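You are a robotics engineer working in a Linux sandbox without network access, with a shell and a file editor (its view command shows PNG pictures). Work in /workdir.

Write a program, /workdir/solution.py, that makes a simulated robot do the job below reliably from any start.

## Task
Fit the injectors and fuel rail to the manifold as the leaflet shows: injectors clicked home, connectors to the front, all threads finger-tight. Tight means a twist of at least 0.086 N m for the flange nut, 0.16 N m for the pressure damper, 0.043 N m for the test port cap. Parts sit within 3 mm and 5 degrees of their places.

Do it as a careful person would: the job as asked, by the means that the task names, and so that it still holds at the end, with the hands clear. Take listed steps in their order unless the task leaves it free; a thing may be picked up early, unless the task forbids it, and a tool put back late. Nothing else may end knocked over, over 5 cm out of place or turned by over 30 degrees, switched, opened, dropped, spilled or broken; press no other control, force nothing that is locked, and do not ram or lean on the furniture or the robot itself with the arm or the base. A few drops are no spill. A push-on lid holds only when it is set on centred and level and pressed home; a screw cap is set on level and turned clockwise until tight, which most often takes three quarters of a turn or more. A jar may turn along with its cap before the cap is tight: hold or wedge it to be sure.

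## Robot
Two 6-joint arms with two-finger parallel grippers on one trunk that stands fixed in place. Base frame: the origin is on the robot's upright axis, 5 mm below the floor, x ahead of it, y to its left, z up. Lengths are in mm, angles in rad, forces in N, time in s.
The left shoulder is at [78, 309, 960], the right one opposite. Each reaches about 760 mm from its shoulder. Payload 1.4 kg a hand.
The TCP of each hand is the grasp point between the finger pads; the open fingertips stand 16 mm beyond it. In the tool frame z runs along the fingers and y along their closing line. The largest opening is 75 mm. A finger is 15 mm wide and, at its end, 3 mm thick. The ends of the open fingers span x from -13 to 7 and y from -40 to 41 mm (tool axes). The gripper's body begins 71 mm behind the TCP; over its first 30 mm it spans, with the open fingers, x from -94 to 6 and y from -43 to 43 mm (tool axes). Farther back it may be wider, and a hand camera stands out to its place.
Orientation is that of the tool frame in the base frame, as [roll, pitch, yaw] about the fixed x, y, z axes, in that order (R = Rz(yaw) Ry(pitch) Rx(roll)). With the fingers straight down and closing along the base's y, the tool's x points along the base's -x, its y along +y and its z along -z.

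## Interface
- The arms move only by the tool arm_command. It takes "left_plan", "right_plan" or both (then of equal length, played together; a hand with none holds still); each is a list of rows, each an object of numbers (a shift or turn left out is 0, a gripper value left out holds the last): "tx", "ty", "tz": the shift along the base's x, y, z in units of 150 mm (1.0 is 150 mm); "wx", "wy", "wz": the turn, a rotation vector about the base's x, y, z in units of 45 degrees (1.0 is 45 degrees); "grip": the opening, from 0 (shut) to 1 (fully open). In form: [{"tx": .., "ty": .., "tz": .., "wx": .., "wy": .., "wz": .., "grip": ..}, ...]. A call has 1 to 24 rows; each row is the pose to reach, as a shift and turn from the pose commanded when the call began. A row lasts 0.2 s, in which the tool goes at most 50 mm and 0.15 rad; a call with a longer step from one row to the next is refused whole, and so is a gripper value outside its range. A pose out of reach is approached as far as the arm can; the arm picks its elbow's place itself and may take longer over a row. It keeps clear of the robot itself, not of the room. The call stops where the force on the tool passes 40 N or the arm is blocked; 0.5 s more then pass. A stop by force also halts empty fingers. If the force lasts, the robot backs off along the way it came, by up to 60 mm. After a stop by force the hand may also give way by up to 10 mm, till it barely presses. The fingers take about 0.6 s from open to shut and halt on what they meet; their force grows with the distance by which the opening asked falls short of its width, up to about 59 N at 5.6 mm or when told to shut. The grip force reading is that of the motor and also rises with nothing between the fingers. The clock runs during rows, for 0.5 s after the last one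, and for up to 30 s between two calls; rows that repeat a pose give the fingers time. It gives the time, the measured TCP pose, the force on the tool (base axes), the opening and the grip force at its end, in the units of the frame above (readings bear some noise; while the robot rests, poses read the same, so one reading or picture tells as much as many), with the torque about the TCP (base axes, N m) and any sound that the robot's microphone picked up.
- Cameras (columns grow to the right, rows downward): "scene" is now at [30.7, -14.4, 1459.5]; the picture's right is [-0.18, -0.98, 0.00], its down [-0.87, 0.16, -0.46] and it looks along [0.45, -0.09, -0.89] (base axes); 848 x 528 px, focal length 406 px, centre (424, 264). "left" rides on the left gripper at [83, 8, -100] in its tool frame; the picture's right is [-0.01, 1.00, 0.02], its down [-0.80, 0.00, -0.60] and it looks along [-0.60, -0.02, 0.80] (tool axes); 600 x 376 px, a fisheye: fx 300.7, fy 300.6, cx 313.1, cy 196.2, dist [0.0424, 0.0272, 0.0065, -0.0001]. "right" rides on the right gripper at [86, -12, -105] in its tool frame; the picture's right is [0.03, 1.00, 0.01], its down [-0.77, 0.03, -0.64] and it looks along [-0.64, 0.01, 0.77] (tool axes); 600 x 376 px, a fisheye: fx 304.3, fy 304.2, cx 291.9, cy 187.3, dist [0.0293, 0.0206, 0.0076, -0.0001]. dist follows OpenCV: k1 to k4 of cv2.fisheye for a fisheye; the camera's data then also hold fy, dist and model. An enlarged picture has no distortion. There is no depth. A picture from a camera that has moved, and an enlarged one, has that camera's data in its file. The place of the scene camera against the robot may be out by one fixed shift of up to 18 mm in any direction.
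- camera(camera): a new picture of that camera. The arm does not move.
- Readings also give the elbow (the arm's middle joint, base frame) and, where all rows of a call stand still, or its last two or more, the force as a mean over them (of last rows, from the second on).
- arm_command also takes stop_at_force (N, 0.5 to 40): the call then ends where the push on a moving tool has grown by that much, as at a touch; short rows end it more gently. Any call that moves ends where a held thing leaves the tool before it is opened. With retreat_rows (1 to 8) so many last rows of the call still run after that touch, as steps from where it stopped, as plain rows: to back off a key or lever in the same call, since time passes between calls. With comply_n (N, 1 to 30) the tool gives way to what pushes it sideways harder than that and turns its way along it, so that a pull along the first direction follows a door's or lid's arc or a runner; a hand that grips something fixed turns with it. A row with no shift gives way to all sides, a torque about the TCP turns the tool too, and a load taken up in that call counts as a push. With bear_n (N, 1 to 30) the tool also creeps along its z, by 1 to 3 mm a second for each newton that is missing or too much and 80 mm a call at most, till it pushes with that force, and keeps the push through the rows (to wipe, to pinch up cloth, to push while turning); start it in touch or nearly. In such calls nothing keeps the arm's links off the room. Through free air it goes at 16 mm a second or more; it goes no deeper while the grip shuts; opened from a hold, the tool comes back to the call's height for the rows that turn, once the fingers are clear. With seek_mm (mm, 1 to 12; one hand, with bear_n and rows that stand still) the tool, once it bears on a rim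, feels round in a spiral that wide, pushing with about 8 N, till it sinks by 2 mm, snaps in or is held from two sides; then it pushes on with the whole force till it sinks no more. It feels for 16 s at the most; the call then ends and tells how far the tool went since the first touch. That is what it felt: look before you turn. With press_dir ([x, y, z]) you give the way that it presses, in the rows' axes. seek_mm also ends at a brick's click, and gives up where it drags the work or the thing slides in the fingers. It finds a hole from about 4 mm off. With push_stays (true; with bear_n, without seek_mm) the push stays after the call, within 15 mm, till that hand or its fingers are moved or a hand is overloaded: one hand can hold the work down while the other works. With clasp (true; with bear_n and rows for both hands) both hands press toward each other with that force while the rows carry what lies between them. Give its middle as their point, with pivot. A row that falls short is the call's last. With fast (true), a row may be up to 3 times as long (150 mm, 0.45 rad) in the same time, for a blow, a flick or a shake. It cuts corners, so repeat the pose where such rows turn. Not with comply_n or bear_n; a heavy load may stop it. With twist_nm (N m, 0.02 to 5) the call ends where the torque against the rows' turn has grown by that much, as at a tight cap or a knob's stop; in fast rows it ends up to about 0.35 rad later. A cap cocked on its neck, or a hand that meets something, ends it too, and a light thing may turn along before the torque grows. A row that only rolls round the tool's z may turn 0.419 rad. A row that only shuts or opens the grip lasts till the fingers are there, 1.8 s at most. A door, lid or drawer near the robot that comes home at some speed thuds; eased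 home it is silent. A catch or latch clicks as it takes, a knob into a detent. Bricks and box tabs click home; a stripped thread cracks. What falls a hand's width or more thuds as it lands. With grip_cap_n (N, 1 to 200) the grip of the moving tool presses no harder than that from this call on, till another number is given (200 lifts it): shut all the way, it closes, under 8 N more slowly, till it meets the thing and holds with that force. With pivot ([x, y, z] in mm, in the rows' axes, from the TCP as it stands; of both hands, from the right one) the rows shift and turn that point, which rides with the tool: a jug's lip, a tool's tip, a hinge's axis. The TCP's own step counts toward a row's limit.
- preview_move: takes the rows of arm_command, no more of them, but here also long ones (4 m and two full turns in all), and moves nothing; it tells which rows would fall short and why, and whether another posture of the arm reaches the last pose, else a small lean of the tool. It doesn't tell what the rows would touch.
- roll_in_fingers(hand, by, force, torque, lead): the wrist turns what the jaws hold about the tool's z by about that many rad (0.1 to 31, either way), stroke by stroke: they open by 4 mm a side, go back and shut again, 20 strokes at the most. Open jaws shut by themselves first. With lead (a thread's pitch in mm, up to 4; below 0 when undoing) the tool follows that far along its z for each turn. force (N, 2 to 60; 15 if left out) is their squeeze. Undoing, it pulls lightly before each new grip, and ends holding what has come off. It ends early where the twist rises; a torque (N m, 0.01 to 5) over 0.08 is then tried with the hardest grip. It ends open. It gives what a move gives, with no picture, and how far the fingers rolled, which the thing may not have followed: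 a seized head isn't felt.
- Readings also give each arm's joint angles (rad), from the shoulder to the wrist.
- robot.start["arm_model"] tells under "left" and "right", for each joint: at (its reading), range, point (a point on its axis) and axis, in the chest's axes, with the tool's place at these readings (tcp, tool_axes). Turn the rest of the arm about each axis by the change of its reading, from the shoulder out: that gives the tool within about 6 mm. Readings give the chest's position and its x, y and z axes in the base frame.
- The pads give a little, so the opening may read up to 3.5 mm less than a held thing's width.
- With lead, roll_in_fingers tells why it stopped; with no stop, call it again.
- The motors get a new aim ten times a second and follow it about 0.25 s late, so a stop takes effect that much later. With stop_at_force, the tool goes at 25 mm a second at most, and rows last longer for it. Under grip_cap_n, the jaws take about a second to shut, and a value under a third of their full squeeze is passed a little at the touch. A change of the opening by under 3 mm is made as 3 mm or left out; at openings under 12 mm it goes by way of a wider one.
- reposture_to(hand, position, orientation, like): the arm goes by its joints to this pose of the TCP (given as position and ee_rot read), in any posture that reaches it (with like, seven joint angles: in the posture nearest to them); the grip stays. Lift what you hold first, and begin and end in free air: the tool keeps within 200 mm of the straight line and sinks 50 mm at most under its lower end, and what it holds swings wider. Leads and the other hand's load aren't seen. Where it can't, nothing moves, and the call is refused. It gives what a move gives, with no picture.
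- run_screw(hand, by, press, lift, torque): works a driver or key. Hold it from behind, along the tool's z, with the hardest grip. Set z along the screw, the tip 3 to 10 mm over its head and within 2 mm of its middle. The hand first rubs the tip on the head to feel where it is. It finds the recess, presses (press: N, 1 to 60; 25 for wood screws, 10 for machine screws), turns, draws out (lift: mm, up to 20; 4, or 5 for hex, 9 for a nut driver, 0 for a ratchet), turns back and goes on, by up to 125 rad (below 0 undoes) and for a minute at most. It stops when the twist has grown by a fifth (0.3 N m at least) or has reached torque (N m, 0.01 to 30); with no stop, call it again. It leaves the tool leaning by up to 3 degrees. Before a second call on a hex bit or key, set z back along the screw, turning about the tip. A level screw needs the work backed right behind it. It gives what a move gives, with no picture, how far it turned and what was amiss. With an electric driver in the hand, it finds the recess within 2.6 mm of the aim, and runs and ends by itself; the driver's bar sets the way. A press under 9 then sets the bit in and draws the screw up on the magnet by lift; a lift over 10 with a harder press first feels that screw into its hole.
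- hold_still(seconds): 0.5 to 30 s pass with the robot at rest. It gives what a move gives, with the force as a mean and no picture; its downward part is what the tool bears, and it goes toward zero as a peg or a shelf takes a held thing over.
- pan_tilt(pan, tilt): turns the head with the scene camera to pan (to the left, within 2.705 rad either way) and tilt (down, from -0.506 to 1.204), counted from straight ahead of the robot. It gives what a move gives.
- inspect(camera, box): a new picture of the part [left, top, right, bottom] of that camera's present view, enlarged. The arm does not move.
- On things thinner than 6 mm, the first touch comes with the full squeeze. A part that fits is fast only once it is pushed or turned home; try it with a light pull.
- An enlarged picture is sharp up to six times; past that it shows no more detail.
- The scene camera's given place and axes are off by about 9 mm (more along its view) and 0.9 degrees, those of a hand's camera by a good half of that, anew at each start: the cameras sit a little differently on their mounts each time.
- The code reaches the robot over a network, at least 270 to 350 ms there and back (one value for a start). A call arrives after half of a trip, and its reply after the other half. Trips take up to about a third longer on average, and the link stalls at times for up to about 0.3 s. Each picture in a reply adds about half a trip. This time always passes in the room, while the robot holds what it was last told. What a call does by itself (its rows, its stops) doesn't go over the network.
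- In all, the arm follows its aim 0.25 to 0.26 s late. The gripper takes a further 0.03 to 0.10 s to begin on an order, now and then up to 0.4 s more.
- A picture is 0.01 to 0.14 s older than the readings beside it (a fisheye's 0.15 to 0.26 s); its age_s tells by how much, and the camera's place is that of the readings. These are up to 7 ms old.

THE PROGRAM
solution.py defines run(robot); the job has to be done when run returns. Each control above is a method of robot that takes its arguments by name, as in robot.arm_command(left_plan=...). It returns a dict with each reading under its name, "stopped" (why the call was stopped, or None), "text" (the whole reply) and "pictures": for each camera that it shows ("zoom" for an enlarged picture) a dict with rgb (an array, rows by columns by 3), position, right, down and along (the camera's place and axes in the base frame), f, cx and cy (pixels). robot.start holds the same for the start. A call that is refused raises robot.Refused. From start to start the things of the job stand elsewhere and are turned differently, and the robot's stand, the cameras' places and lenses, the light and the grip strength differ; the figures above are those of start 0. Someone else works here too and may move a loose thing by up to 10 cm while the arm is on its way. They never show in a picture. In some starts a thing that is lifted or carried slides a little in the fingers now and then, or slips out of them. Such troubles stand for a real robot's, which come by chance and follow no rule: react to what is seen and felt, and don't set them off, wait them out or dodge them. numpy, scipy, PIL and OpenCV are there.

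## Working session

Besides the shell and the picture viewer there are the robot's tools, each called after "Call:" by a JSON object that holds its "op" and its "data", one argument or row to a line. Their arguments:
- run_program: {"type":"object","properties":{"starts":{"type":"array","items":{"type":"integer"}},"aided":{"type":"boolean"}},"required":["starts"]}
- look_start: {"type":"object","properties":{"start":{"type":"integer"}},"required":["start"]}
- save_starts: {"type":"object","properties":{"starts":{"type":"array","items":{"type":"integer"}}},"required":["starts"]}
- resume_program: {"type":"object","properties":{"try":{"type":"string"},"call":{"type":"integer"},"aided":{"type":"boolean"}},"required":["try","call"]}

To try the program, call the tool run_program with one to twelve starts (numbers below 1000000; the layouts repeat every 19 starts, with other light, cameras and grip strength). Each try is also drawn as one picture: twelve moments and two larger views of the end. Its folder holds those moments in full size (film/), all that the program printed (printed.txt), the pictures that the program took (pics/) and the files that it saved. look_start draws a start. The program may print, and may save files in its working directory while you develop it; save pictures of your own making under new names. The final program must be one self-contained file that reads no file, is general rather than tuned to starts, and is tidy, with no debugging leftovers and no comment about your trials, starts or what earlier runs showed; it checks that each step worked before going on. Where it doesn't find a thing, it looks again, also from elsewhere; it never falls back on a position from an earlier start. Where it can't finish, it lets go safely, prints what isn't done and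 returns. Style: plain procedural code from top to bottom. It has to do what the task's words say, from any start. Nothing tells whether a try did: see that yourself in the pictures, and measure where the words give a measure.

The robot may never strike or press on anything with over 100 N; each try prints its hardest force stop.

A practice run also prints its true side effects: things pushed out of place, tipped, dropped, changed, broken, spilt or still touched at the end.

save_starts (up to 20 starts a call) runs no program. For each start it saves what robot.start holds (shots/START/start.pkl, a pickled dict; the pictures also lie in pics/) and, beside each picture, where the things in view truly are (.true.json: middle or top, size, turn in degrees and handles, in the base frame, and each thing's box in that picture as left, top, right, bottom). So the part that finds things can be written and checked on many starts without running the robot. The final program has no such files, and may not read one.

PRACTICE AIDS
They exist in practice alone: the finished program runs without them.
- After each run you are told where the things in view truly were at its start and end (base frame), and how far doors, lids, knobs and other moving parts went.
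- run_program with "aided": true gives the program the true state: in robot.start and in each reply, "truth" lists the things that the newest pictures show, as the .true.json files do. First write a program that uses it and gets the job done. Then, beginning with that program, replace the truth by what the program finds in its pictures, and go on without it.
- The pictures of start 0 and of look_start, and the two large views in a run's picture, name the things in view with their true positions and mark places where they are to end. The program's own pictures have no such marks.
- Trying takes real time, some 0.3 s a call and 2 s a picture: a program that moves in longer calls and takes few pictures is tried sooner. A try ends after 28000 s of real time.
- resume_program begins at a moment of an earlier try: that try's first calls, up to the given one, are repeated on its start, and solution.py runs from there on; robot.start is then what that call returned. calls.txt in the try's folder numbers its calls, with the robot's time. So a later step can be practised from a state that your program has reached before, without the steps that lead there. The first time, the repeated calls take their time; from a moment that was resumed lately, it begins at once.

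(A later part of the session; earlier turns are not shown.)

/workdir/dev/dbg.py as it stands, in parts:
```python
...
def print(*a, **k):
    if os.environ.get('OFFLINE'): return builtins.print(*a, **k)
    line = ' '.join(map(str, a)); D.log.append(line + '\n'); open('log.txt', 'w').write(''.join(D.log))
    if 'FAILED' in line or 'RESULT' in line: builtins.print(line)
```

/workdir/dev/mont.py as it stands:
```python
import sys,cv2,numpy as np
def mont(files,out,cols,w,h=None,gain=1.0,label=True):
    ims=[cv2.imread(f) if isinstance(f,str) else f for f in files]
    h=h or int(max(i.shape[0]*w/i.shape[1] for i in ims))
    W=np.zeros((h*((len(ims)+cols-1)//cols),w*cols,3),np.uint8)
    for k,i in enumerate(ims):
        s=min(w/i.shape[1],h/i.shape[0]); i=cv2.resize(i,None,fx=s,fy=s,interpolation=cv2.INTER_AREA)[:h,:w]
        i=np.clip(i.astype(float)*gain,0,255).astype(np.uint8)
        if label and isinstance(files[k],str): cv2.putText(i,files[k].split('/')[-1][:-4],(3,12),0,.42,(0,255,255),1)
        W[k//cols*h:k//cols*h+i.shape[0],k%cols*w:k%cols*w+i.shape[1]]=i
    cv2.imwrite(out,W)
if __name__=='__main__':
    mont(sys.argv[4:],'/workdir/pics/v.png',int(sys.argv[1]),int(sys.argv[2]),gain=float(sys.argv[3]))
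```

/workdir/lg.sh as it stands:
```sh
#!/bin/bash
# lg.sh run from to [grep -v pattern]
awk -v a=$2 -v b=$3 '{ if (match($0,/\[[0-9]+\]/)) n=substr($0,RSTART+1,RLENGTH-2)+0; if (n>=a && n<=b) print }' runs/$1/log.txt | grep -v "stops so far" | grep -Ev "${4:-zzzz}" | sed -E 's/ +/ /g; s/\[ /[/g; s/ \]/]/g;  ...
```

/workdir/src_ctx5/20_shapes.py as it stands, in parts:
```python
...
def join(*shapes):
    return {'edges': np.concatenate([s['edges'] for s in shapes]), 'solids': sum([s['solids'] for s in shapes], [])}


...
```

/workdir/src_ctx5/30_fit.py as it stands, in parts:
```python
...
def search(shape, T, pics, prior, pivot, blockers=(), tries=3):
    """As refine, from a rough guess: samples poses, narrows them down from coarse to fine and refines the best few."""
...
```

Call:
{"op": "run_program", "data": {
  "starts": [57,58,59,60,62,64,65,66,67,69,71,75],
  "aided": true
}}

```text
start 57: the program ran to its end; ended at 723 s after 413 calls; force stops 0; side effects: none; picture: runs/042_start57/film.png
truly, at the start (base frame, mm): injector seal middle [549.0, -347.0, 751.0], turned -7.0 degrees; injector seal middle [390.0, -427.0, 751.0], turned 133.0 degrees; injector seal middle [348.0, 160.0, 751.0], turned -17.0 degrees; injector seal middle [418.0, 372.0, 751.0], turned -152.0 degrees; fuel rail middle [432.0, -40.0, 774.0], turned -86.0 degrees; rail spacer middle [597.0, -385.0, 758.0], turned 137.0 degrees; orange injector middle [449.0, 209.0, 787.0], turned -156.0 degrees; orange injector middle [497.0, 212.0, 787.0], turned -168.0 degrees; orange injector middle [540.0, 214.0, 787.0], turned -150.0 degrees; orange injector middle [588.0, 218.0, 787.0], turned -164.0 degrees; flange nut middle [486.0, 303.0, 751.0], turned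 -73.0 degrees; flange nut middle [560.0, -289.0, 751.0], turned 144.0 degrees; pressure damper middle [678.0, -424.0, 764.0], turned -84.0 degrees; test port cap middle [569.0, 342.0, 753.0], turned 171.0 degrees
truly, at the end (base frame, mm): injector seal middle [522.0, -84.0, 799.0], turned 34.0 degrees; injector seal middle [516.0, 4.0, 799.0], turned -159.0 degrees; injector seal middle [510.0, 92.0, 799.0], turned -38.0 degrees; injector seal middle [527.0, -172.0, 799.0], turned -4.0 degrees; fuel rail middle [432.0, -40.0, 774.0], turned -86.0 degrees; rail spacer middle [651.0, 17.0, 758.0], turned -83.0 degrees; rail spacer middle [597.0, -385.0, 758.0], turned 137.0 degrees; orange injector middle [449.0, 209.0, 787.0], turned -156.0 degrees; orange injector middle [497.0, 212.0, 787.0], turned -168.0 degrees; orange injector middle [540.0, 214.0, 787.0], turned -150.0 degrees; orange injector middle [588.0, 218.0, 787.0], turned -164.0 degrees; flange nut middle [486.0, 303.0, 751.0], turned -73.0 degrees; flange nut middle [560.0, -289.0, 751.0], turned 144.0 degrees; pressure damper middle [678.0, -424.0, 764.0], turned -84.0 degrees; test port cap middle [569.0, 342.0, 753.0], turned 171.0 degrees
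[413] RESULT home 4 real 696 cpu 84 robot 722.0 troubles 8

start 58: the program ran to its end; ended at 1820 s after 973 calls; force stops 4, the hardest at 50 N; side effects: none; picture: runs/042_start58/film.png
truly, at the start (base frame, mm): injector seal middle [436.0, -148.0, 745.0], turned -172.0 degrees; injector seal middle [651.0, -125.0, 745.0], turned -173.0 degrees; injector seal middle [263.0, -486.0, 745.0], turned -64.0 degrees; injector seal middle [689.0, -4.0, 745.0], turned 76.0 degrees; fuel rail middle [386.0, -313.0, 767.0], turned -134.0 degrees; rail spacer middle [182.0, -569.0, 751.0], turned 84.0 degrees; rail spacer middle [340.0, -276.0, 751.0], turned -21.0 degrees; orange injector middle [582.0, -159.0, 781.0], turned 156.0 degrees; orange injector middle [617.0, -192.0, 781.0], turned 144.0 degrees; orange injector middle [647.0, -223.0, 781.0], turned 162.0 degrees; orange injector middle [682.0, -256.0, 781.0], turned 148.0 degrees; flange nut middle [509.0, -121.0, 744.0], turned -77.0 degrees; pressure damper middle [331.0, -582.0, 757.0], turned -37.0 degrees; test port cap middle [449.0, -541.0, 747.0], turned -110.0 degrees
truly, at the end (base frame, mm): injector seal middle [536.0, -282.0, 793.0], turned -13.0 degrees; injector seal middle [413.0, -408.0, 793.0], turned 128.0 degrees; injector seal middle [475.0, -346.0, 793.0], turned -34.0 degrees; injector seal middle [352.0, -471.0, 793.0], turned 85.0 degrees; fuel rail middle [468.0, -380.0, 862.0], turned -134.0 degrees; rail spacer middle [532.0, -340.0, 855.0], turned 65.0 degrees; orange injector middle [469.0, -340.0, 816.0], turned -133.0 degrees; orange injector middle [407.0, -403.0, 816.0], turned -133.0 degrees; orange injector middle [530.0, -277.0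, 816.0], turned -133.0 degrees; orange injector middle [346.0, -466.0, 816.0], turned -133.0 degrees; flange nut middle [533.0, -340.0, 879.0], turned -31.0 degrees; flange nut middle [410.0, -467.0, 879.0], turned -140.0 degrees; pressure damper middle [349.0, -475.0, 896.0], turned 55.0 degrees; test port cap middle [534.0, -284.0, 885.0], turned -102.0 degrees
[973] RESULT home 15 real 1875 cpu 145 robot 1819.8 troubles 3

start 59: the program ran to its end; ended at 530 s after 315 calls; force stops 0; side effects: none; picture: runs/042_start59/film.png
truly, at the start (base frame, mm): injector seal middle [504.0, 194.0, 738.0], turned 0.0 degrees; injector seal middle [323.0, -443.0, 738.0], turned -85.0 degrees; injector seal middle [317.0, -249.0, 738.0], turned -5.0 degrees; injector seal middle [697.0, 116.0, 738.0], turned -57.0 degrees; fuel rail middle [398.0, -132.0, 760.0], turned -97.0 degrees; rail spacer middle [362.0, -502.0, 744.0], turned 119.0 degrees; rail spacer middle [493.0, -368.0, 744.0], turned 19.0 degrees; orange injector middle [406.0, 130.0, 741.0], turned -132.0 degrees; orange injector middle [507.0, 105.0, 774.0], turned -179.0 degrees; orange injector middle [550.0, 99.0, 774.0], turned -161.0 degrees; orange injector middle [598.0, 94.0, 774.0], turned -175.0 degrees; flange nut middle [543.0, 240.0, 737.0], turned 86.0 degrees; flange nut middle [495.0, -515.0, 737.0], turned 12.0 degrees; pressure damper middle [367.0, -366.0, 751.0], turned -75.0 degrees; test port cap middle [456.0, 207.0, 740.0], turned 55.0 degrees
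truly, at the end (base frame, mm): injector seal middle [504.0, 194.0, 738.0], turned 0.0 degrees; injector seal middle [498.0, -16.0, 788.0], turned -109.0 degrees; injector seal middle [317.0, -249.0, 738.0], turned -5.0 degrees; injector seal middle [697.0, 116.0, 738.0], turned -57.0 degrees; fuel rail middle [398.0, -132.0, 760.0], turned -97.0 degrees; rail spacer middle [362.0, -502.0, 744.0], turned 119.0 degrees; rail spacer middle [493.0, -368.0, 744.0], turned 19.0 degrees; orange injector middle [406.0, 130.0, 741.0], turned -132.0 degrees; orange injector middle [507.0, 105.0, 774.0], turned -179.0 degrees; orange injector middle [550.0, 99.0, 774.0], turned -161.0 degrees; orange injector middle [598.0, 94.0, 774.0], turned -175.0 degrees; flange nut middle [543.0, 240.0, 737.0], turned 86.0 degrees; flange nut middle [495.0, -515.0, 737.0], turned 12.0 degrees; pressure damper middle [367.0, -366.0, 751.0], turned -75.0 degrees; test port cap middle [456.0, 207.0, 740.0], turned 55.0 degrees
[315] RESULT home 0 real 568 cpu 61 robot 529.2 troubles 6

start 60: the program ran to its end; ended at 1634 s after 901 calls; force stops 0; side effects: none; picture: runs/042_start60/film.png
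truly, at the start (base frame, mm): injector seal middle [484.0, -213.0, 740.0], turned 88.0 degrees; injector seal middle [602.0, 254.0, 740.0], turned -10.0 degrees; injector seal middle [421.0, 415.0, 740.0], turned -143.0 degrees; injector seal middle [454.0, -291.0, 740.0], turned -98.0 degrees; fuel rail middle [378.0, 51.0, 762.0], turned -86.0 degrees; rail spacer middle [638.0, -45.0, 746.0], turned -128.0 degrees; rail spacer middle [452.0, -189.0, 746.0], turned 179.0 degrees; orange injector middle [394.0, 300.0, 776.0], turned -156.0 degrees; orange injector middle [441.0, 304.0, 776.0], turned -168.0 degrees; orange injector middle [485.0, 306.0, 776.0], turned -150.0 degrees; orange injector middle [532.0, 310.0, 776.0], turned -164.0 degrees; flange nut middle [598.0, 325.0, 739.0], turned -94.0 degrees; flange nut middle [564.0, 417.0, 739.0], turned 171.0 degrees; pressure damper middle [350.0, -276.0, 753.0], turned 172.0 degrees; test port cap middle [332.0, -125.0, 742.0], turned 165.0 degrees
truly, at the end (base frame, mm): injector seal middle [474.0, -80.0, 788.0], turned 139.0 degrees; injector seal middle [461.0, 96.0, 788.0], turned -22.0 degrees; injector seal middle [455.0, 183.0, 788.0], turned 176.0 degrees; injector seal middle [467.0, 8.0, 788.0], turned 56.0 degrees; fuel rail middle [482.0, 68.0, 857.0], turned -86.0 degrees; orange injector middle [447.0, 183.0, 811.0], turned -86.0 degrees; orange injector middle [465.0, -80.0, 811.0], turned -86.0 degrees; orange injector middle [453.0, 95.0, 811.0], turned -86.0 degrees; orange injector middle [459.0, 7.0, 811.0], turned -86.0 degrees; flange nut middle [508.0, -33.0, 874.0], turned -66.0 degrees; flange nut middle [496.0, 142.0, 874.0], turned -158.0 degrees; pressure damper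 middle [479.0, -252.0, 753.0], turned -25.0 degrees; test port cap middle [455.0, 181.0, 880.0], turned -104.0 degrees
[901] RESULT home 14 real 1589 cpu 148 robot 1633.7 troubles 7

start 62: the program ran to its end; ended at 2264 s after 1152 calls; force stops 3, the hardest at 44 N; side effects: none; picture: runs/042_start62/film.png
truly, at the start (base frame, mm): injector seal middle [240.0, 166.0, 747.0], turned -115.0 degrees; injector seal middle [493.0, -232.0, 747.0], turned -37.0 degrees; injector seal middle [320.0, 494.0, 747.0], turned -32.0 degrees; injector seal middle [265.0, 35.0, 747.0], turned -7.0 degrees; fuel rail middle [341.0, 11.0, 770.0], turned -86.0 degrees; rail spacer middle [295.0, -182.0, 754.0], turned -71.0 degrees; rail spacer middle [675.0, -262.0, 754.0], turned 133.0 degrees; orange injector middle [356.0, 260.0, 783.0], turned -156.0 degrees; orange injector middle [403.0, 264.0, 783.0], turned -168.0 degrees; orange injector middle [446.0, 267.0, 783.0], turned -150.0 degrees; orange injector middle [494.0, 271.0, 783.0], turned -164.0 degrees; flange nut middle [466.0, 340.0, 747.0], turned 105.0 degrees; flange nut middle [427.0, -222.0, 747.0], turned 160.0 degrees; pressure damper middle [572.0, -277.0, 760.0], turned 55.0 degrees; test port cap middle [363.0, -365.0, 749.0], turned -59.0 degrees
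truly, at the end (base frame, mm): injector seal middle [438.0, -119.0, 795.0], turned 163.0 degrees; injector seal middle [431.0, -31.0, 795.0], turned 50.0 degrees; injector seal middle [425.0, 56.0, 795.0], turned -93.0 degrees; injector seal middle [418.0, 144.0, 795.0], turned -28.0 degrees; fuel rail middle [446.0, 29.0, 865.0], turned -86.0 degrees; rail spacer middle [473.0, -72.0, 858.0], turned 161.0 degrees; orange injector middle [423.0, -32.0, 818.0], turned -86.0 degrees; orange injector middle [416.0, 55.0, 818.0], turned -85.0 degrees; orange injector middle [409.0, 143.0, 818.0], turned -85.0 degrees; orange injector middle [430.0, -120.0, 818.0], turned -85.0 degrees; flange nut middle [459.0, 103.0, 881.0], turned 161.0 degrees; flange nut middle [473.0, -72.0, 881.0], turned -89.0 degrees; pressure damper middle [438.0, -124.0, 898.0], turned 83.0 degrees; test port cap middle [418.0, 142.0, 887.0], turned 90.0 degrees
[1152] RESULT home 15 real 2098 cpu 182 robot 2263.1 troubles 7

start 64: the program ran to its end; ended at 1815 s after 989 calls; force stops 0; side effects: none; picture: runs/042_start64/film.png
truly, at the start (base frame, mm): injector seal middle [329.0, 380.0, 748.0], turned 106.0 degrees; injector seal middle [626.0, -213.0, 748.0], turned 153.0 degrees; injector seal middle [301.0, -44.0, 748.0], turned -58.0 degrees; injector seal middle [302.0, 285.0, 748.0], turned 14.0 degrees; fuel rail middle [360.0, -16.0, 771.0], turned -92.0 degrees; rail spacer middle [390.0, -446.0, 755.0], turned -64.0 degrees; rail spacer middle [464.0, -428.0, 755.0], turned 104.0 degrees; orange injector middle [402.0, 230.0, 784.0], turned -162.0 degrees; orange injector middle [450.0, 228.0, 784.0], turned -174.0 degrees; orange injector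 middle [493.0, 226.0, 784.0], turned -156.0 degrees; orange injector middle [541.0, 225.0, 784.0], turned -170.0 degrees; flange nut middle [408.0, 379.0, 747.0], turned -108.0 degrees; flange nut middle [721.0, 114.0, 747.0], turned 28.0 degrees; pressure damper middle [431.0, -234.0, 761.0], turned 65.0 degrees; test port cap middle [486.0, -363.0, 750.0], turned 38.0 degrees
truly, at the end (base frame, mm): injector seal middle [451.0, 107.0, 796.0], turned -92.0 degrees; injector seal middle [442.0, -157.0, 796.0], turned 165.0 degrees; injector seal middle [447.0, 19.0, 796.0], turned 72.0 degrees; injector seal middle [445.0, -69.0, 796.0], turned -147.0 degrees; fuel rail middle [466.0, -10.0, 866.0], turned -92.0 degrees; rail spacer middle [480.0, -114.0, 859.0], turned -14.0 degrees; orange injector middle [436.0, -68.0, 819.0], turned -93.0 degrees; orange injector middle [442.0, 107.0, 819.0], turned -92.0 degrees; orange injector middle [439.0, 19.0, 819.0], turned -92.0 degrees; orange injector middle [433.0, -156.0, 819.0], turned -93.0 degrees; flange nut middle [487.0, 62.0, 882.0], turned -112.0 degrees; flange nut middle [481.0, -114.0, 882.0], turned 153.0 degrees; pressure damper middle [441.0, -161.0, 899.0], turned -121.0 degrees; test port cap middle [450.0, 105.0, 888.0], turned -141.0 degrees
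[989] RESULT home 15 real 1749 cpu 149 robot 1813.9 troubles 1

start 65: the program ran to its end; ended at 367 s after 198 calls; force stops 0; side effects: none; picture: runs/042_start65/film.png
truly, at the start (base frame, mm): injector seal middle [405.0, -382.0, 747.0], turned -121.0 degrees; injector seal middle [433.0, 222.0, 747.0], turned 111.0 degrees; injector seal middle [348.0, 357.0, 747.0], turned 163.0 degrees; injector seal middle [382.0, 296.0, 747.0], turned -119.0 degrees; fuel rail middle [405.0, -87.0, 769.0], turned -87.0 degrees; rail spacer middle [781.0, -357.0, 753.0], turned 79.0 degrees; rail spacer middle [462.0, -362.0, 753.0], turned -106.0 degrees; orange injector middle [389.0, 143.0, 751.0], turned 7.0 degrees; orange injector middle [472.0, 165.0, 783.0], turned -169.0 degrees; orange injector middle [515.0, 167.0, 783.0], turned -151.0 degrees; orange injector middle [563.0, 170.0, 783.0], turned -165.0 degrees; flange nut middle [348.0, 170.0, 746.0], turned -129.0 degrees; flange nut middle [664.0, -119.0, 746.0], turned -1.0 degrees; pressure damper middle [694.0, -275.0, 760.0], turned -163.0 degrees
truly, at the end (base frame, mm): injector seal middle [489.0, -44.0, 795.0], turned 14.0 degrees; injector seal middle [433.0, 222.0, 747.0], turned 111.0 degrees; injector seal middle [348.0, 357.0, 747.0], turned 163.0 degrees; injector seal middle [484.0, 44.0, 795.0], turned -168.0 degrees; fuel rail middle [405.0, -87.0, 769.0], turned -87.0 degrees; rail spacer middle [781.0, -357.0, 753.0], turned 79.0 degrees; rail spacer middle [462.0, -362.0, 753.0], turned -106.0 degrees; orange injector middle [389.0, 143.0, 751.0], turned 7.0 degrees; orange injector middle [472.0, 165.0, 783.0], turned -169.0 degrees; orange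 injector middle [515.0, 167.0, 783.0], turned -151.0 degrees; orange injector middle [563.0, 170.0, 783.0], turned -165.0 degrees; flange nut middle [348.0, 170.0, 746.0], turned -129.0 degrees; flange nut middle [664.0, -119.0, 746.0], turned -1.0 degrees; pressure damper middle [694.0, -275.0, 760.0], turned -163.0 degrees; leaflet middle [841.0, -5.0, 874.0], turned -90.0 degrees
[198] RESULT home 2 real 469 cpu 71 robot 353.4 troubles 7

start 66: the program ran to its end; ended at 2195 s after 1195 calls; force stops 0; side effects: none; picture: runs/042_start66/film.png
truly, at the start (base frame, mm): injector seal middle [328.0, -454.0, 741.0], turned 167.0 degrees; injector seal middle [422.0, 298.0, 741.0], turned 20.0 degrees; injector seal middle [334.0, 119.0, 741.0], turned -90.0 degrees; injector seal middle [674.0, 178.0, 741.0], turned -118.0 degrees; fuel rail middle [345.0, -88.0, 764.0], turned -97.0 degrees; rail spacer middle [535.0, -497.0, 748.0], turned -102.0 degrees; rail spacer middle [488.0, -320.0, 748.0], turned -149.0 degrees; orange injector middle [389.0, 156.0, 777.0], turned 83.0 degrees; orange injector middle [455.0, 149.0, 777.0], turned -179.0 degrees; orange injector middle [498.0, 143.0, 777.0], turned -161.0 degrees; orange injector middle [545.0, 138.0, 777.0], turned -175.0 degrees; flange nut middle [331.0, 252.0, 741.0], turned 118.0 degrees; flange nut middle [458.0, -431.0, 741.0], turned -61.0 degrees; pressure damper middle [330.0, -313.0, 754.0], turned -28.0 degrees; test port cap middle [517.0, -387.0, 743.0], turned -124.0 degrees
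truly, at the end (base frame, mm): injector seal middle [435.0, -60.0, 790.0], turned -113.0 degrees; injector seal middle [446.0, 27.0, 789.0], turned 45.0 degrees; injector seal middle [425.0, -147.0, 789.0], turned -125.0 degrees; injector seal middle [415.0, -235.0, 789.0], turned -159.0 degrees; fuel rail middle [451.0, -91.0, 859.0], turned -97.0 degrees; orange injector middle [417.0, -146.0, 813.0], turned -97.0 degrees; orange injector middle [427.0, -59.0, 813.0], turned -97.0 degrees; orange injector middle [437.0, 29.0, 813.0], turned -97.0 degrees; orange injector middle [406.0, -233.0, 813.0], turned -97.0 degrees; flange nut middle [457.0, -195.0, 876.0], turned 108.0 degrees; flange nut middle [478.0, -20.0, 876.0], turned 71.0 degrees; pressure damper middle [414.0, -239.0, 892.0], turned 173.0 degrees; test port cap middle [445.0, 25.0, 881.0], turned -15.0 degrees
[1195] RESULT home 15 real 2137 cpu 228 robot 2194.6 troubles 7

start 67: the program ran to its end; ended at 514 s after 281 calls; force stops 9, the hardest at 50 N; side effects: none; picture: runs/042_start67/film.png
truly, at the start (base frame, mm): injector seal middle [348.0, 184.0, 746.0], turned 176.0 degrees; injector seal middle [536.0, -239.0, 746.0], turned -123.0 degrees; injector seal middle [641.0, -339.0, 746.0], turned -37.0 degrees; injector seal middle [357.0, 289.0, 746.0], turned -33.0 degrees; fuel rail middle [419.0, -32.0, 768.0], turned -86.0 degrees; rail spacer middle [474.0, -375.0, 752.0], turned -155.0 degrees; orange injector middle [435.0, 217.0, 782.0], turned -156.0 degrees; orange injector middle [482.0, 221.0, 782.0], turned -168.0 degrees; orange injector middle [526.0, 223.0, 782.0], turned -150.0 degrees; orange injector middle [573.0, 227.0,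 782.0], turned -164.0 degrees; flange nut middle [632.0, 188.0, 745.0], turned 139.0 degrees; flange nut middle [419.0, -341.0, 745.0], turned -18.0 degrees; pressure damper middle [470.0, -290.0, 759.0], turned 1.0 degrees; test port cap middle [349.0, 382.0, 748.0], turned -111.0 degrees
truly, at the end (base frame, mm): injector seal middle [496.0, 101.0, 796.0], turned 161.0 degrees; injector seal middle [536.0, -239.0, 746.0], turned -123.0 degrees; injector seal middle [641.0, -339.0, 746.0], turned -37.0 degrees; injector seal middle [357.0, 289.0, 746.0], turned -33.0 degrees; fuel rail middle [419.0, -32.0, 768.0], turned -86.0 degrees; rail spacer middle [474.0, -375.0, 752.0], turned -155.0 degrees; orange injector middle [435.0, 217.0, 782.0], turned -156.0 degrees; orange injector middle [482.0, 221.0, 782.0], turned -168.0 degrees; orange injector middle [526.0, 223.0, 782.0], turned -150.0 degrees; orange injector middle [573.0, 227.0, 782.0], turned -164.0 degrees; flange nut middle [632.0, 188.0, 745.0], turned 139.0 degrees; flange nut middle [419.0, -341.0, 745.0], turned -18.0 degrees; pressure damper middle [470.0, -290.0, 759.0], turned 1.0 degrees; leaflet middle [876.0, 126.0, 872.0], turned -89.0 degrees
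[281] RESULT home 0 real 498 cpu 47 robot 512.9 troubles 6

start 69: the program ran to its end; ended at 1948 s after 1042 calls; force stops 0; side effects: none; picture: runs/042_start69/film.png
truly, at the start (base frame, mm): injector seal middle [483.0, 380.0, 741.0], turned 178.0 degrees; injector seal middle [415.0, 367.0, 741.0], turned -6.0 degrees; injector seal middle [650.0, 465.0, 741.0], turned 132.0 degrees; injector seal middle [402.0, -267.0, 741.0], turned -73.0 degrees; fuel rail middle [429.0, 67.0, 763.0], turned -88.0 degrees; rail spacer middle [449.0, -183.0, 747.0], turned -21.0 degrees; rail spacer middle [557.0, -279.0, 747.0], turned 9.0 degrees; orange injector middle [453.0, 315.0, 777.0], turned -158.0 degrees; orange injector middle [500.0, 317.0, 777.0], turned -170.0 degrees; orange injector middle [544.0, 318.0, 777.0], turned -152.0 degrees; orange injector middle [592.0, 321.0, 777.0], turned -166.0 degrees; flange nut middle [503.0, 482.0, 740.0], turned -72.0 degrees; flange nut middle [510.0, -300.0, 740.0], turned 160.0 degrees; pressure damper middle [650.0, -54.0, 754.0], turned -97.0 degrees
truly, at the end (base frame, mm): injector seal middle [514.0, 108.0, 789.0], turned 143.0 degrees; injector seal middle [510.0, 197.0, 789.0], turned 42.0 degrees; injector seal middle [521.0, -67.0, 789.0], turned 55.0 degrees; injector seal middle [517.0, 21.0, 789.0], turned -79.0 degrees; fuel rail middle [534.0, 80.0, 858.0], turned -88.0 degrees; rail spacer middle [551.0, 154.0, 851.0], turned 10.0 degrees; orange injector middle [502.0, 196.0, 812.0], turned -87.0 degrees; orange injector middle [509.0, 20.0, 812.0], turned -87.0 degrees; orange injector middle [505.0, 108.0, 812.0], turned -88.0 degrees; orange injector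 middle [512.0, -67.0, 812.0], turned -93.0 degrees; flange nut middle [550.0, 154.0, 875.0], turned -39.0 degrees; flange nut middle [557.0, -22.0, 875.0], turned -51.0 degrees; pressure damper middle [520.0, -72.0, 892.0], turned -72.0 degrees; test port cap middle [510.0, 194.0, 881.0], turned 155.0 degrees
[1042] RESULT home 15 real 1891 cpu 161 robot 1947.4 troubles 4

start 71: the program ran to its end; ended at 761 s after 372 calls; force stops 1, the hardest at 45 N; side effects: none; picture: runs/042_start71/film.png
truly, at the start (base frame, mm): injector seal middle [320.0, -305.0, 739.0], turned 44.0 degrees; injector seal middle [455.0, -442.0, 739.0], turned -2.0 degrees; injector seal middle [373.0, 361.0, 739.0], turned 126.0 degrees; injector seal middle [491.0, 215.0, 739.0], turned -168.0 degrees; fuel rail middle [386.0, -108.0, 762.0], turned -89.0 degrees; rail spacer middle [600.0, -359.0, 746.0], turned 16.0 degrees; rail spacer middle [417.0, -504.0, 746.0], turned 65.0 degrees; orange injector middle [386.0, 113.0, 745.0], turned -67.0 degrees; orange injector middle [462.0, 141.0, 775.0], turned -171.0 degrees; orange injector middle [505.0, 141.0, 775.0], turned -153.0 degrees; orange injector middle [553.0, 143.0, 775.0], turned -167.0 degrees; flange nut middle [438.0, -342.0, 739.0], turned -38.0 degrees; flange nut middle [463.0, 370.0, 739.0], turned 4.0 degrees; pressure damper middle [549.0, -325.0, 752.0], turned 167.0 degrees; test port cap middle [376.0, 195.0, 742.0], turned 71.0 degrees
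truly, at the end (base frame, mm): injector seal middle [473.0, -156.0, 788.0], turned 175.0 degrees; injector seal middle [471.0, -68.0, 788.0], turned 9.0 degrees; injector seal middle [475.0, -244.0, 787.0], turned 102.0 degrees; injector seal middle [469.0, 20.0, 788.0], turned -139.0 degrees; fuel rail middle [386.0, -108.0, 762.0], turned -89.0 degrees; rail spacer middle [600.0, -359.0, 746.0], turned 16.0 degrees; rail spacer middle [417.0, -504.0, 746.0], turned 65.0 degrees; orange injector middle [386.0, 113.0, 745.0], turned -67.0 degrees; orange injector middle [463.0, -68.0, 811.0], turned -90.0 degrees; orange injector middle [461.0, 20.0, 811.0], turned -89.0 degrees; orange injector middle [465.0, -156.0, 811.0], turned -90.0 degrees; flange nut middle [438.0, -342.0, 739.0], turned -38.0 degrees; flange nut middle [463.0, 370.0, 739.0], turned 4.0 degrees; pressure damper middle [549.0, -325.0, 752.0], turned 167.0 degrees; test port cap middle [376.0, 195.0, 742.0], turned 71.0 degrees
[372] RESULT home 7 real 829 cpu 140 robot 760.6 troubles 6

start 75: the program ran to its end; ended at 1898 s after 1141 calls; force stops 0; side effects: inj rail on the floor; picture: runs/042_start75/film.png
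truly, at the start (base frame, mm): injector seal middle [390.0, -327.0, 736.0], turned 155.0 degrees; injector seal middle [389.0, 183.0, 736.0], turned -23.0 degrees; injector seal middle [716.0, -499.0, 736.0], turned 113.0 degrees; injector seal middle [498.0, 179.0, 736.0], turned 81.0 degrees; fuel rail middle [441.0, -137.0, 759.0], turned -89.0 degrees; rail spacer middle [379.0, -185.0, 743.0], turned -95.0 degrees; rail spacer middle [430.0, -444.0, 743.0], turned -68.0 degrees; orange injector middle [426.0, 104.0, 742.0], turned -179.0 degrees; orange injector middle [518.0, 112.0, 772.0], turned -171.0 degrees; orange injector middle [562.0, 112.0, 772.0], turned -153.0 degrees; orange injector middle [610.0, 114.0, 772.0], turned -167.0 degrees; flange nut middle [484.0, 243.0, 736.0], turned 23.0 degrees; flange nut middle [697.0, 261.0, 736.0], turned -33.0 degrees; pressure damper middle [681.0, -170.0, 749.0], turned -99.0 degrees; test port cap middle [478.0, -400.0, 738.0], turned -95.0 degrees
truly, at the end (base frame, mm): injector seal middle [526.0, -9.0, 784.0], turned 145.0 degrees; injector seal middle [530.0, -273.0, 784.0], turned -138.0 degrees; injector seal middle [529.0, -185.0, 784.0], turned 124.0 degrees; injector seal middle [527.0, -97.0, 784.0], turned 66.0 degrees; fuel rail middle [301.0, -429.0, 21.0], turned 136.0 degrees; rail spacer middle [567.0, -229.0, 847.0], turned -125.0 degrees; rail spacer middle [564.0, -53.0, 847.0], turned -19.0 degrees; orange injector middle [522.0, -273.0, 807.0], turned -89.0 degrees; orange injector middle [519.0, -97.0, 807.0], turned -88.0 degrees; orange injector middle [517.0, -9.0, 807.0], turned -88.0 degrees; orange injector middle [520.0, -185.0, 807.0], turned -88.0 degrees; flange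 nut middle [484.0, 243.0, 736.0], turned 23.0 degrees; flange nut middle [697.0, 261.0, 736.0], turned -33.0 degrees; pressure damper middle [544.0, -580.0, 749.0], turned -139.0 degrees; test port cap middle [478.0, -400.0, 738.0], turned -95.0 degrees
[1141] RESULT home 10 real 1894 cpu 228 robot 1897.3 troubles 14
```

```bash
cd /workdir; cat > tr.sh <<'EOF'
#!/bin/bash
# tr.sh RUNPREFIX : troubles of each start
for d in runs/$1*; do n=${d##*start}; echo "== $n (layout $((n % 19))) $(grep RESULT $d/log.txt | cut -d' ' -f3-)"; grep -E "TROUBLE|FAILED|Giving" $d/log.txt | sed -E "s/TROUBLE //; s/'//g; s/:[0-9]+//g; s/\[(fit_part|fetch_early), /[/" | uniq -f1 -c | sed -E 's/^ +1 //; s/^ +//' | cut -c1-150; done
EOF
chmod +x tr.sh; ./tr.sh 042
```

```text
== 57 (layout 0) home 4 real 696 cpu 84 robot 722.0 troubles 8
[171] the seal does not sit right [fit_part]
[283] the seal could not be lined up [bring, set_down, line_up]
6 [344] the hand was stopped short of the spacer [bring, take_hold]
Giving up: a step went wrong too often
== 58 (layout 1) home 15 real 1875 cpu 145 robot 1819.8 troubles 3
[242] the seal did not stay where it was put [press_flat, look_over, lose]
2 [277] the seal does not sit right [fit_part]
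== 59 (layout 2) home 0 real 568 cpu 61 robot 529.2 troubles 6
6 [126] the seal does not sit right [fit_part]
Giving up: a step went wrong too often
== 60 (layout 3) home 14 real 1589 cpu 148 robot 1633.7 troubles 7
[193] the seal does not sit right [fit_part]
[863] the arm was stopped on its way [bring, set_down, travel, swing_to]
[863] the damper is not between the fingers [free_hands, check_grip, lose]
4 [899] there is no grip for the damper [bring]
Giving up: a step went wrong too often
== 62 (layout 5) home 15 real 2098 cpu 182 robot 2263.1 troubles 7
4 [171] the seal does not sit right [fit_part]
[344] the arm was stopped on its way [bring, set_down, travel, swing_to]
[344] the seal is not between the fingers [free_hands, check_grip, lose]
[452] the seal does not sit right [fit_part]
== 64 (layout 7) home 15 real 1749 cpu 149 robot 1813.9 troubles 1
[62] the seal is no longer where it was [bring, look_again, lose]
== 65 (layout 8) home 2 real 469 cpu 71 robot 353.4 troubles 7
[168] the seal does not sit right [fit_part]
6 [197] no free way for the arm [bring, look_again, travel, park, swing_to, route]
Giving up: a step went wrong too often
== 66 (layout 9) home 15 real 2137 cpu 228 robot 2194.6 troubles 7
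3 [189] the seal does not sit right [fit_part]
[924] the arm was stopped on its way [bring, set_down, travel, swing_to]
[924] the damper is not between the fingers [free_hands, check_grip, lose]
2 [997] no damper is to be found [fit_part]
== 67 (layout 10) home 0 real 498 cpu 47 robot 512.9 troubles 6
6 [116] the seal does not sit right [fit_part]
Giving up: a step went wrong too often
== 69 (layout 12) home 15 real 1891 cpu 161 robot 1947.4 troubles 4
[88] the seal is no longer where it was [bring, look_again, lose]
[205] the hand was stopped short of the seal [bring, take_hold]
[263] the seal does not sit right [fit_part]
[333] no free way for the arm [bring, set_down, travel, swing_to, route]
== 71 (layout 14) home 7 real 829 cpu 140 robot 760.6 troubles 6
6 [330] the hand was stopped short of the injector [bring, take_hold]
Giving up: a step went wrong too often
== 75 (layout 18) home 10 real 1894 cpu 228 robot 1897.3 troubles 14
2 [127] the seal does not sit right [fit_part]
[194] the seal is no longer where it was [bring, look_again, lose]
2 [251] the seal does not sit right [fit_part]
[372] the seal did not stay where it was put [press_flat, look_over, lose]
2 [431] the seal does not sit right [fit_part]
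[833] the arm was stopped on its way [bring, set_down, travel, swing_to]
[833] the rail is not between the fingers [free_hands, check_grip, lose]
4 [906] no rail is to be found [fit_part]
Giving up: a step went wrong too often
```

```bash
cd /workdir && ./lg.sh 042_start59 75 200 "identify|MISSING| locate"
```

```text
[78] shut pad [-120.6 -311.6 12.2] F [-0.4 0.4 0.3] w 19.9 g 9.3
 [83] held seal o19 q=0.49/0.4 n=470 [-0.1 0.1 -0.1 -0.7 -0.2 0.2] w 19.9 
[83] hover err [-1.8 1.2 -11.8 -0.7 -0.2 0.]
 [87] held seal o20 q=0.47/0.4 n=468 [-0.0 0.0 0.0 0.0 -0.0 0.2] w 19.9 
[87] hover err [0.0 1.1 -4.3 -0.1 -0.1 0.]
 [92] held seal o21 q=0.48/0.5 n=470 [0.1 -0.1 -0.0 -0.1 0.0 0.0] w 19.9 
[92] hover err [2.8 1.1 1.1 0.2 -0.4 -0.]
 [98] held seal o22 q=0.48/0.4 n=469 [-1.4 -0.7 -0.7 0.0 -0.1 -0.1] w 19.9 
[98] hover err [-0.8 -0.1 -0.0 0.0 0.0 -0.]
[99] bear 5 {} pad [0.5 132.3 60.5] F [-0.7 -0.7 6.3] w 19.9 g 8.7 part [-0.0 131.9 49.6] axis [-0.0 -0.0]
[100] text: the right tool went since the first touch: [0.1, 0.4, -2.9]
[100] bear 6 {'seek_mm': 3} pad [1.4 132.0 57.4] F [-5.9 -3.4 7.8] w 19.7 g 8.8 part [0.4 131.4 46.5] axis [1.7 0.5]
[105] CHECK seal [1. 132.3 51.2] tilt [-8.1 -5.8] yaw -29.9 TRUE [-1.3 131.5] foot 47 yaw -106
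[110] bear 12 {} pad [-1.4 131.7 62.6] F [-5.3 -3.3 12.8] w 13.9 g 0.1
[115] CHECK seal [-0.0 132.0 50.0] tilt [-7.3 -5.9] yaw -29.8 TRUE [-1.3 131.5] foot 47 yaw -106
[121] bear 20 {} pad [0.1 131.5 60.4] F [-1.3 -1.3 19.1] w 13.9 g 0.1
[126] CHECK seal [-0.1 132.0 49.8] tilt [-7.1 -4.6] yaw -29.9 TRUE [-1.4 132.5] foot 47 yaw -105
Trouble: the seal does not sit right
[126] TROUBLE the seal does not sit right ['fit_part:1696']
[126] PLAN seal [-0.1 132.0 49.8] -> [0. 132. 47.4] right cost 0.6 width 33 tilts 25 16 az 30 40 final real 310
[135] shut pad [-0.6 132.0 59.6] F [2.1 1.7 2.2] w 20.8 g 4.1
[140] bear 5 {} pad [0.1 132.5 58.3] F [-4.5 -2.2 4.4] w 20.8 g 4.5 part [-1.3 131.6 48.4] axis [0.3 -0.1]
[141] text: the right tool went since the first touch: [0.9, 0.4, -2.8]
[141] bear 6 {'seek_mm': 3} pad [1.0 132.8 55.1] F [-0.2 0.7 5.6] w 19.7 g 8.9 part [-0.1 132.3 45.2] axis [-1.8 -1.8]
[146] CHECK seal [0.3 132.7 50.6] tilt [-8.9 -7.3] yaw -30.5 TRUE [-1.4 132.5] foot 47 yaw -105
[149] bear 12 {} pad [0.3 131.3 62.6] F [-2.5 -2.3 10.2] w 13.9 g 0.2
[154] CHECK seal [0.2 132.6 50.5] tilt [-9.6 -7.3] yaw -30.7 TRUE [-1.4 132.5] foot 47 yaw -105
[158] bear 20 {} pad [-0.2 132.2 60.2] F [-1.1 -2.5 20.4] w 13.9 g 0.0
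[163] CHECK seal [0.2 132.5 50.2] tilt [-7.7 -7.6] yaw -30.3 TRUE [-1.4 132.5] foot 47 yaw -104
Trouble: the seal does not sit right
[163] TROUBLE the seal does not sit right ['fit_part:1696']
[163] PLAN seal [0.2 132.5 50.2] -> [0. 132. 47.4] right cost 0.6 width 33 tilts 27 16 az 50 40 final real 365
[173] shut pad [-0.8 131.6 60.1] F [-0.6 0.1 0.8] w 20.8 g 5.3
[176] bear 5 {} pad [-0.5 132.5 59.1] F [-3.3 -1.8 5.1] w 20.8 g 4.6 part [-1.0 131.9 49.1] axis [0.2 0.1]
[177] text: the right tool went since the first touch: [0.2, 0.6, -4.0]
[177] bear 6 {'seek_mm': 3} pad [-0.8 133.5 54.8] F [3.1 1.8 9.9] w 20.4 g 5.9 part [-1.1 133.0 44.8] axis [-0.7 -0.5]
[182] CHECK seal [0.9 133.6 50.6] tilt [-8.4 -10.7] yaw -30.5 TRUE [-0.4 132.6] foot 47 yaw -100
[185] bear 12 {} pad [-0.6 132.2 62.5] F [-0.0 -0.9 10.4] w 14.3 g 0.0
[190] CHECK seal [0.5 132.8 50.5] tilt [-9.3 -8.1] yaw -31.0 TRUE [-1.4 132.5] foot 47 yaw -100
[193] bear 20 {} pad [-1.2 131.0 59.9] F [0.1 -0.1 18.6] w 14.5 g 0.5
[198] CHECK seal [0.4 132.5 50.2] tilt [-8.4 -7.0] yaw -30.9 TRUE [-1.4 132.5] foot 47 yaw -101
Trouble: the seal does not sit right
[198] TROUBLE the seal does not sit right ['fit_part:1696']
[198] PLAN seal [0.4 132.5 50.2] -> [0. 132. 47.4] right cost 0.6 width 33 tilts 27 16 az 39 40 final real 424
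```

```bash
cd /workdir && ls runs/042_start59/o0{22,23,24,25,27,28}* runs/042_start67/o02{0,1,2,3}*; python dev/mont.py 3 420 1.3 runs/042_start59/o0{22,23,25,28}* runs/042_start67/o02{1,3}*
```

```text
runs/042_start59/o022_held_seal.jpg
runs/042_start59/o023_locate_seal.jpg
runs/042_start59/o024_locate_seal.jpg
runs/042_start59/o025_locate_seal.jpg
runs/042_start59/o027_locate_seal.jpg
runs/042_start59/o028_locate_seal.jpg
runs/042_start67/o020_locate_seal.jpg
runs/042_start67/o021_locate_seal.jpg
runs/042_start67/o022_locate_seal.jpg
runs/042_start67/o023_locate_seal.jpg
```

View /workdir/pics/v.png

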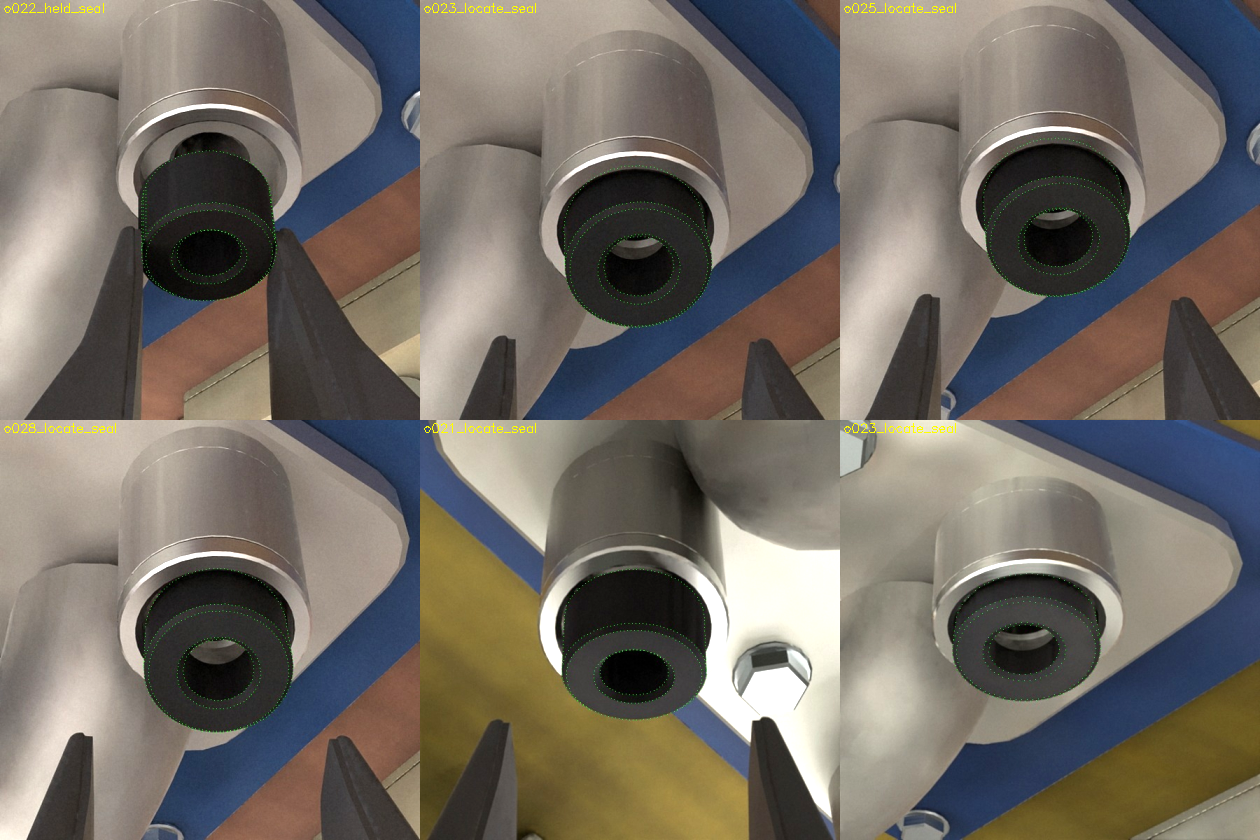

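```bash
cd /workdir && cat > dev/seals.py <<'EOF'
import re,glob,sys,numpy as np
def vec(s): return np.array([float(v) for v in s.split()])
for d in sorted(glob.glob(f'/workdir/runs/{sys.argv[1]}*')):
    out=[]
    for l in open(d+'/log.txt'):
        if 'PLAN seal' in l:
            m=re.search(r'seal \[(.*?)\] -> \[(.*?)\] (\w).*tilts (\d+) (\d+)',l); src=vec(m[1])
            out.append(('\n   ' if src[2]<20 else ' RE')+f'{m[3]}{m[5]}'+('' if 'final' in l else '(relay)'))
        elif 'PLAN' in l: break
        elif 'shut' in l: out.append('w'+re.search(r' w ([\d.]+)',l)[1])
        elif 'seek_mm' in l: out.append('s')
        elif 'CHECK seal' in l:
            m=re.search(r'seal \[(.*?)\] tilt \[(.*?)\]',l); p=vec(m[1]); t=vec(m[2])
            out.append(f'{np.hypot(*t):.0f}°/{p[2]-47.4:.1f}')
        elif 'stopped:' in l: out.append('STOP')
    print(d.split('start')[1],' '.join(out).replace('\n   ',' |'))
EOF
python dev/seals.py 042 | cut -c1-330
```

```text
57  |l16 w19.9 s 10°/2.4 0°/0.7  |r20 w20.4 6°/3.4 11°/2.7 10°/2.5  REr20 w19.6 s 9°/2.3 0°/0.7  |r16 w20.4 s 10°/3.2 9°/2.8 0°/1.1  |l48 w20.7 0°/-46.7  |r0 w19.6 s 0°/0.4
58  |r0 w19.8 s 1°/1.4  |r0 w19.4 s 2°/1.2  |r32 w19.8 s 10°/3.1 10°/2.6 0°/0.8  |r52 w19.6 STOP s 8°/3.1 20°/4.1  REr8 w19.6 s 17°/3.5 STOP STOP 17°/4.9 STOP STOP 17°/4.0  REr8 w19.6 s 11°/4.0 8°/2.8 6°/2.8  REr8 w19.8 s 1°/1.4
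59  |r16 w19.9 s 10°/3.8 9°/2.7 9°/2.4  REr16 w20.8 s 12°/3.2 12°/3.2 11°/2.8  REr16 w20.8 s 14°/3.3 12°/3.2 11°/2.8  REr16 w19.7 s 11°/3.1 11°/3.0 11°/2.9  REr16 w20.6 11°/3.2 12°/2.9 11°/2.7  REr16 w19.9 s 11°/2.0 11°/3.0 11°/3.0
60  |l0 w19.6 s 0°/0.9  |l16 w20.4 s 0°/1.8  |r8 w19.4 s 10°/2.7 9°/2.9 9°/2.6  REr16 w19.6 s 8°/1.0 0°/0.7  |r0 w20.4 s 1°/2.9 0°/1.0
62  |l0 w20.8 s 17°/3.6 8°/3.0 8°/3.1  REl8 w19.9 s 9°/2.1 STOP STOP 10°/2.7 STOP 10°/2.7  REl8 w20.6 8°/3.6 0°/1.2  |l0 w20.6 s 5°/3.6 6°/3.9 8°/3.3  REl8 w20.5 s 9°/1.2 9°/2.9 7°/3.0  REl8 w19.9 s 7°/0.9 0°/0.6  |r0 w19.8 STOP  |r0 w20.8 s 10°/2.8 8°/2.5 5°/2.7  |l24 w19.9 s 6°/3.1 6°/3.0 10°/2.6  REr8 w20.1 s 5°/2.1 0°/0.8
64  |l0  |l0 w19.8 s 1°/1.0  |l8 w20.2 s 3°/2.9 0°/0.9  |l16 w19.5 s 8°/2.8 9°/2.5 5°/2.6  |r24 w19.8 10°/2.1 0°/0.9
65  |l16 w19.9 1°/2.3 0°/0.7  |r8 w20.6 s 12°/3.0 7°/3.2 7°/3.0  REr8 w20.6 s 7°/2.2 1°/0.9  |l36  |l36  |l36  |l36  |l36  |l36
66  |l8 w19.6 s 6°/2.8 0°/1.0  |r0 w19.4 s 0°/1.6  |r0 w19.4 s 10°/3.9 9°/3.5 7°/3.1  REr0 w20.3 s 9°/3.1 8°/3.2 0°/1.3  |l44 w19.6 STOP s 5°/1.8 11°/2.6 11°/2.9  REr8 w19.7 s 13°/3.5 11°/2.3 7°/1.8  REr8 w17.9 s 6°/2.2 0°/0.9
67  |l0 w19.6 11°/2.7 11°/2.7 10°/2.3  REl8 w20.5 11°/2.1 STOP 11°/3.0 STOP 11°/3.0  REl8 w19.4 s 11°/2.3 12°/3.0 STOP 11°/3.5  REl8 w19.4 9°/2.5 STOP 10°/3.1 STOP 10°/3.0  REl8 w20.4 s 11°/2.5 STOP 11°/3.3 STOP 11°/3.5  REl8 w19.4 s 11°/2.1 12°/3.1 STOP 12°/3.1 STOP
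69  |l0  |l0 w19.9 s 0°/0.8  |l16 w20.7 s 1°/1.8 0°/0.8  |r24 w19.9 s 1°/1.5  |l32  |l36 w20.6 s 12°/2.7 11°/2.5 10°/2.4  REr16 w20.1 s 9°/2.7 0°/0.7
71  |l8 w19.8 s 1°/1.5  |r8 w19.8 s 0°/1.0  |r0 w20.5 s 1°/1.5  |l0(relay) w19.5 0°/-46.4  |r0 w19.5 s 8°/2.1 0°/0.6
75  |r20 w20.3 s 3°/3.9 4°/3.7 8°/3.4  REr20 w19.4 7°/3.1 7°/2.9 9°/2.5  REr20 w19.7 8°/2.6 0°/0.9  |r28  |l36 w18.6 s 16°/3.6 11°/2.9 10°/2.5  REr16 w20.3 10°/1.3 11°/2.7 9°/2.4  REr16 w19.4 8°/1.9 0°/1.0  |r52 w18.6 2°/3.2 14°/3.0  |r52 w18.6 14°/4.2  REr20 w19.4 s 0°/0.8  |r44 w20.3 7°/3.9 6°/3.3 11°/3.1  REr8 w18.8 s 8°/2.2 
```

```bash
cd /workdir && ./lg.sh 042_start67 85 116 "identify|MISSING| locate|held|hover"; ./lg.sh 042_start75 815 836 "identify|MISSING| locate|held|hover"; grep -h -A3 "stopped:.*left the\|stopped:.*leaves" runs/042_start6[026]/log.txt | cut -c1-200 | head -12
```

```text
[93] bear 5 {} pad [0.3 132.6 57.7] F [-0.1 -0.8 7.3] w 19.6 g 9.1 part [0.2 132.8 47.9] axis [0.1 -0.4]
[97] CHECK seal [1.2 132.5 50.0] tilt [-7.6 -7.6] yaw -10.8 TRUE [-0.5 132.5] foot 47 yaw 161
[102] bear 12 {} pad [1.4 132.8 61.6] F [-0.8 -1.3 12.7] w 13.6 g 0.2
[107] CHECK seal [1.1 132.6 50.0] tilt [-7.7 -7.2] yaw -10.8 TRUE [-0.5 132.5] foot 47 yaw 160
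[111] bear 20 {} pad [1.0 134.1 60.4] F [-3.2 -3.1 18.9] w 13.6 g 0.1
[116] CHECK seal [0.8 132.4 49.7] tilt [-6.8 -7.1] yaw -10.7 TRUE [-0.5 131.5] foot 47 yaw 161
Trouble: the seal does not sit right
[116] TROUBLE the seal does not sit right ['fit_part:1696']
[116] PLAN seal [0.8 132.4 49.7] -> [0. 132. 47.4] left cost 0.3 width 33 tilts 2 8 az -130 20 final real 237
[816] bear 5 {} pad [36.2 -88.2 118.7] F [-3.5 -0.5 4.] w 17.7 g 33.6 part [37.6 -87.9 102.2] axis [-0.3 -0.0]
[817] bear 1 {} pad [36.3 -88.2 118.7] F [0.4 -0.5 5.6] w 17.7 g 33.5 part [37.7 -87.9 102.2] axis [-0.3 -0.0]
[822] CHECK spacer [37.5 -88.3 103.9] tilt [-0.6 -0.1] yaw -29.2 TRUE [37.7 -88.9] foot 104 yaw -126
[822] CHECKPOINT 10 real 1408
[822] PLAN rail [-106.2 -10.0 5.0] -> [0. 0. 99.6] right cost 0.4 width 36 tilts 16 16 az -90 -90 final real 1410
[830] shut pad [-106.0 -9.7 28.6] F [-0.8 -0.0 -0.1] w 21.8 g 59.2
[833] text: heard: thud, thud
Trouble: the arm was stopped on its way
[833] TROUBLE the arm was stopped on its way ['fit_part:1688', 'bring:1636', 'set_down:1558', 'travel:860', 'swing_to:845']
Trouble: the rail is not between the fingers
[833] TROUBLE the rail is not between the fingers ['free_hands:1761', 'check_grip:1421', 'lose:1394']
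[863] stopped: stopped in row 10 (right hand): the held thing left the tool; the commanded pose is now the measured one
[863]   text: heard: thud
Trouble: the arm was stopped on its way
[863] TROUBLE the arm was stopped on its way ['fit_part:1688', 'bring:1636', 'set_down:1558', 'travel:860', 'swing_to:845']
--
[344] stopped: stopped in row 8 (right hand): the held thing left the tool; the commanded pose is now the measured one
[344]   text: heard: thud
Trouble: the arm was stopped on its way
[344] TROUBLE the arm was stopped on its way ['fit_part:1688', 'bring:1636', 'set_down:1558', 'travel:860', 'swing_to:845']
--
[924] stopped: stopped in row 5 (right hand): the held thing left the tool; the commanded pose is now the measured one
[924]   text: heard: thud
```

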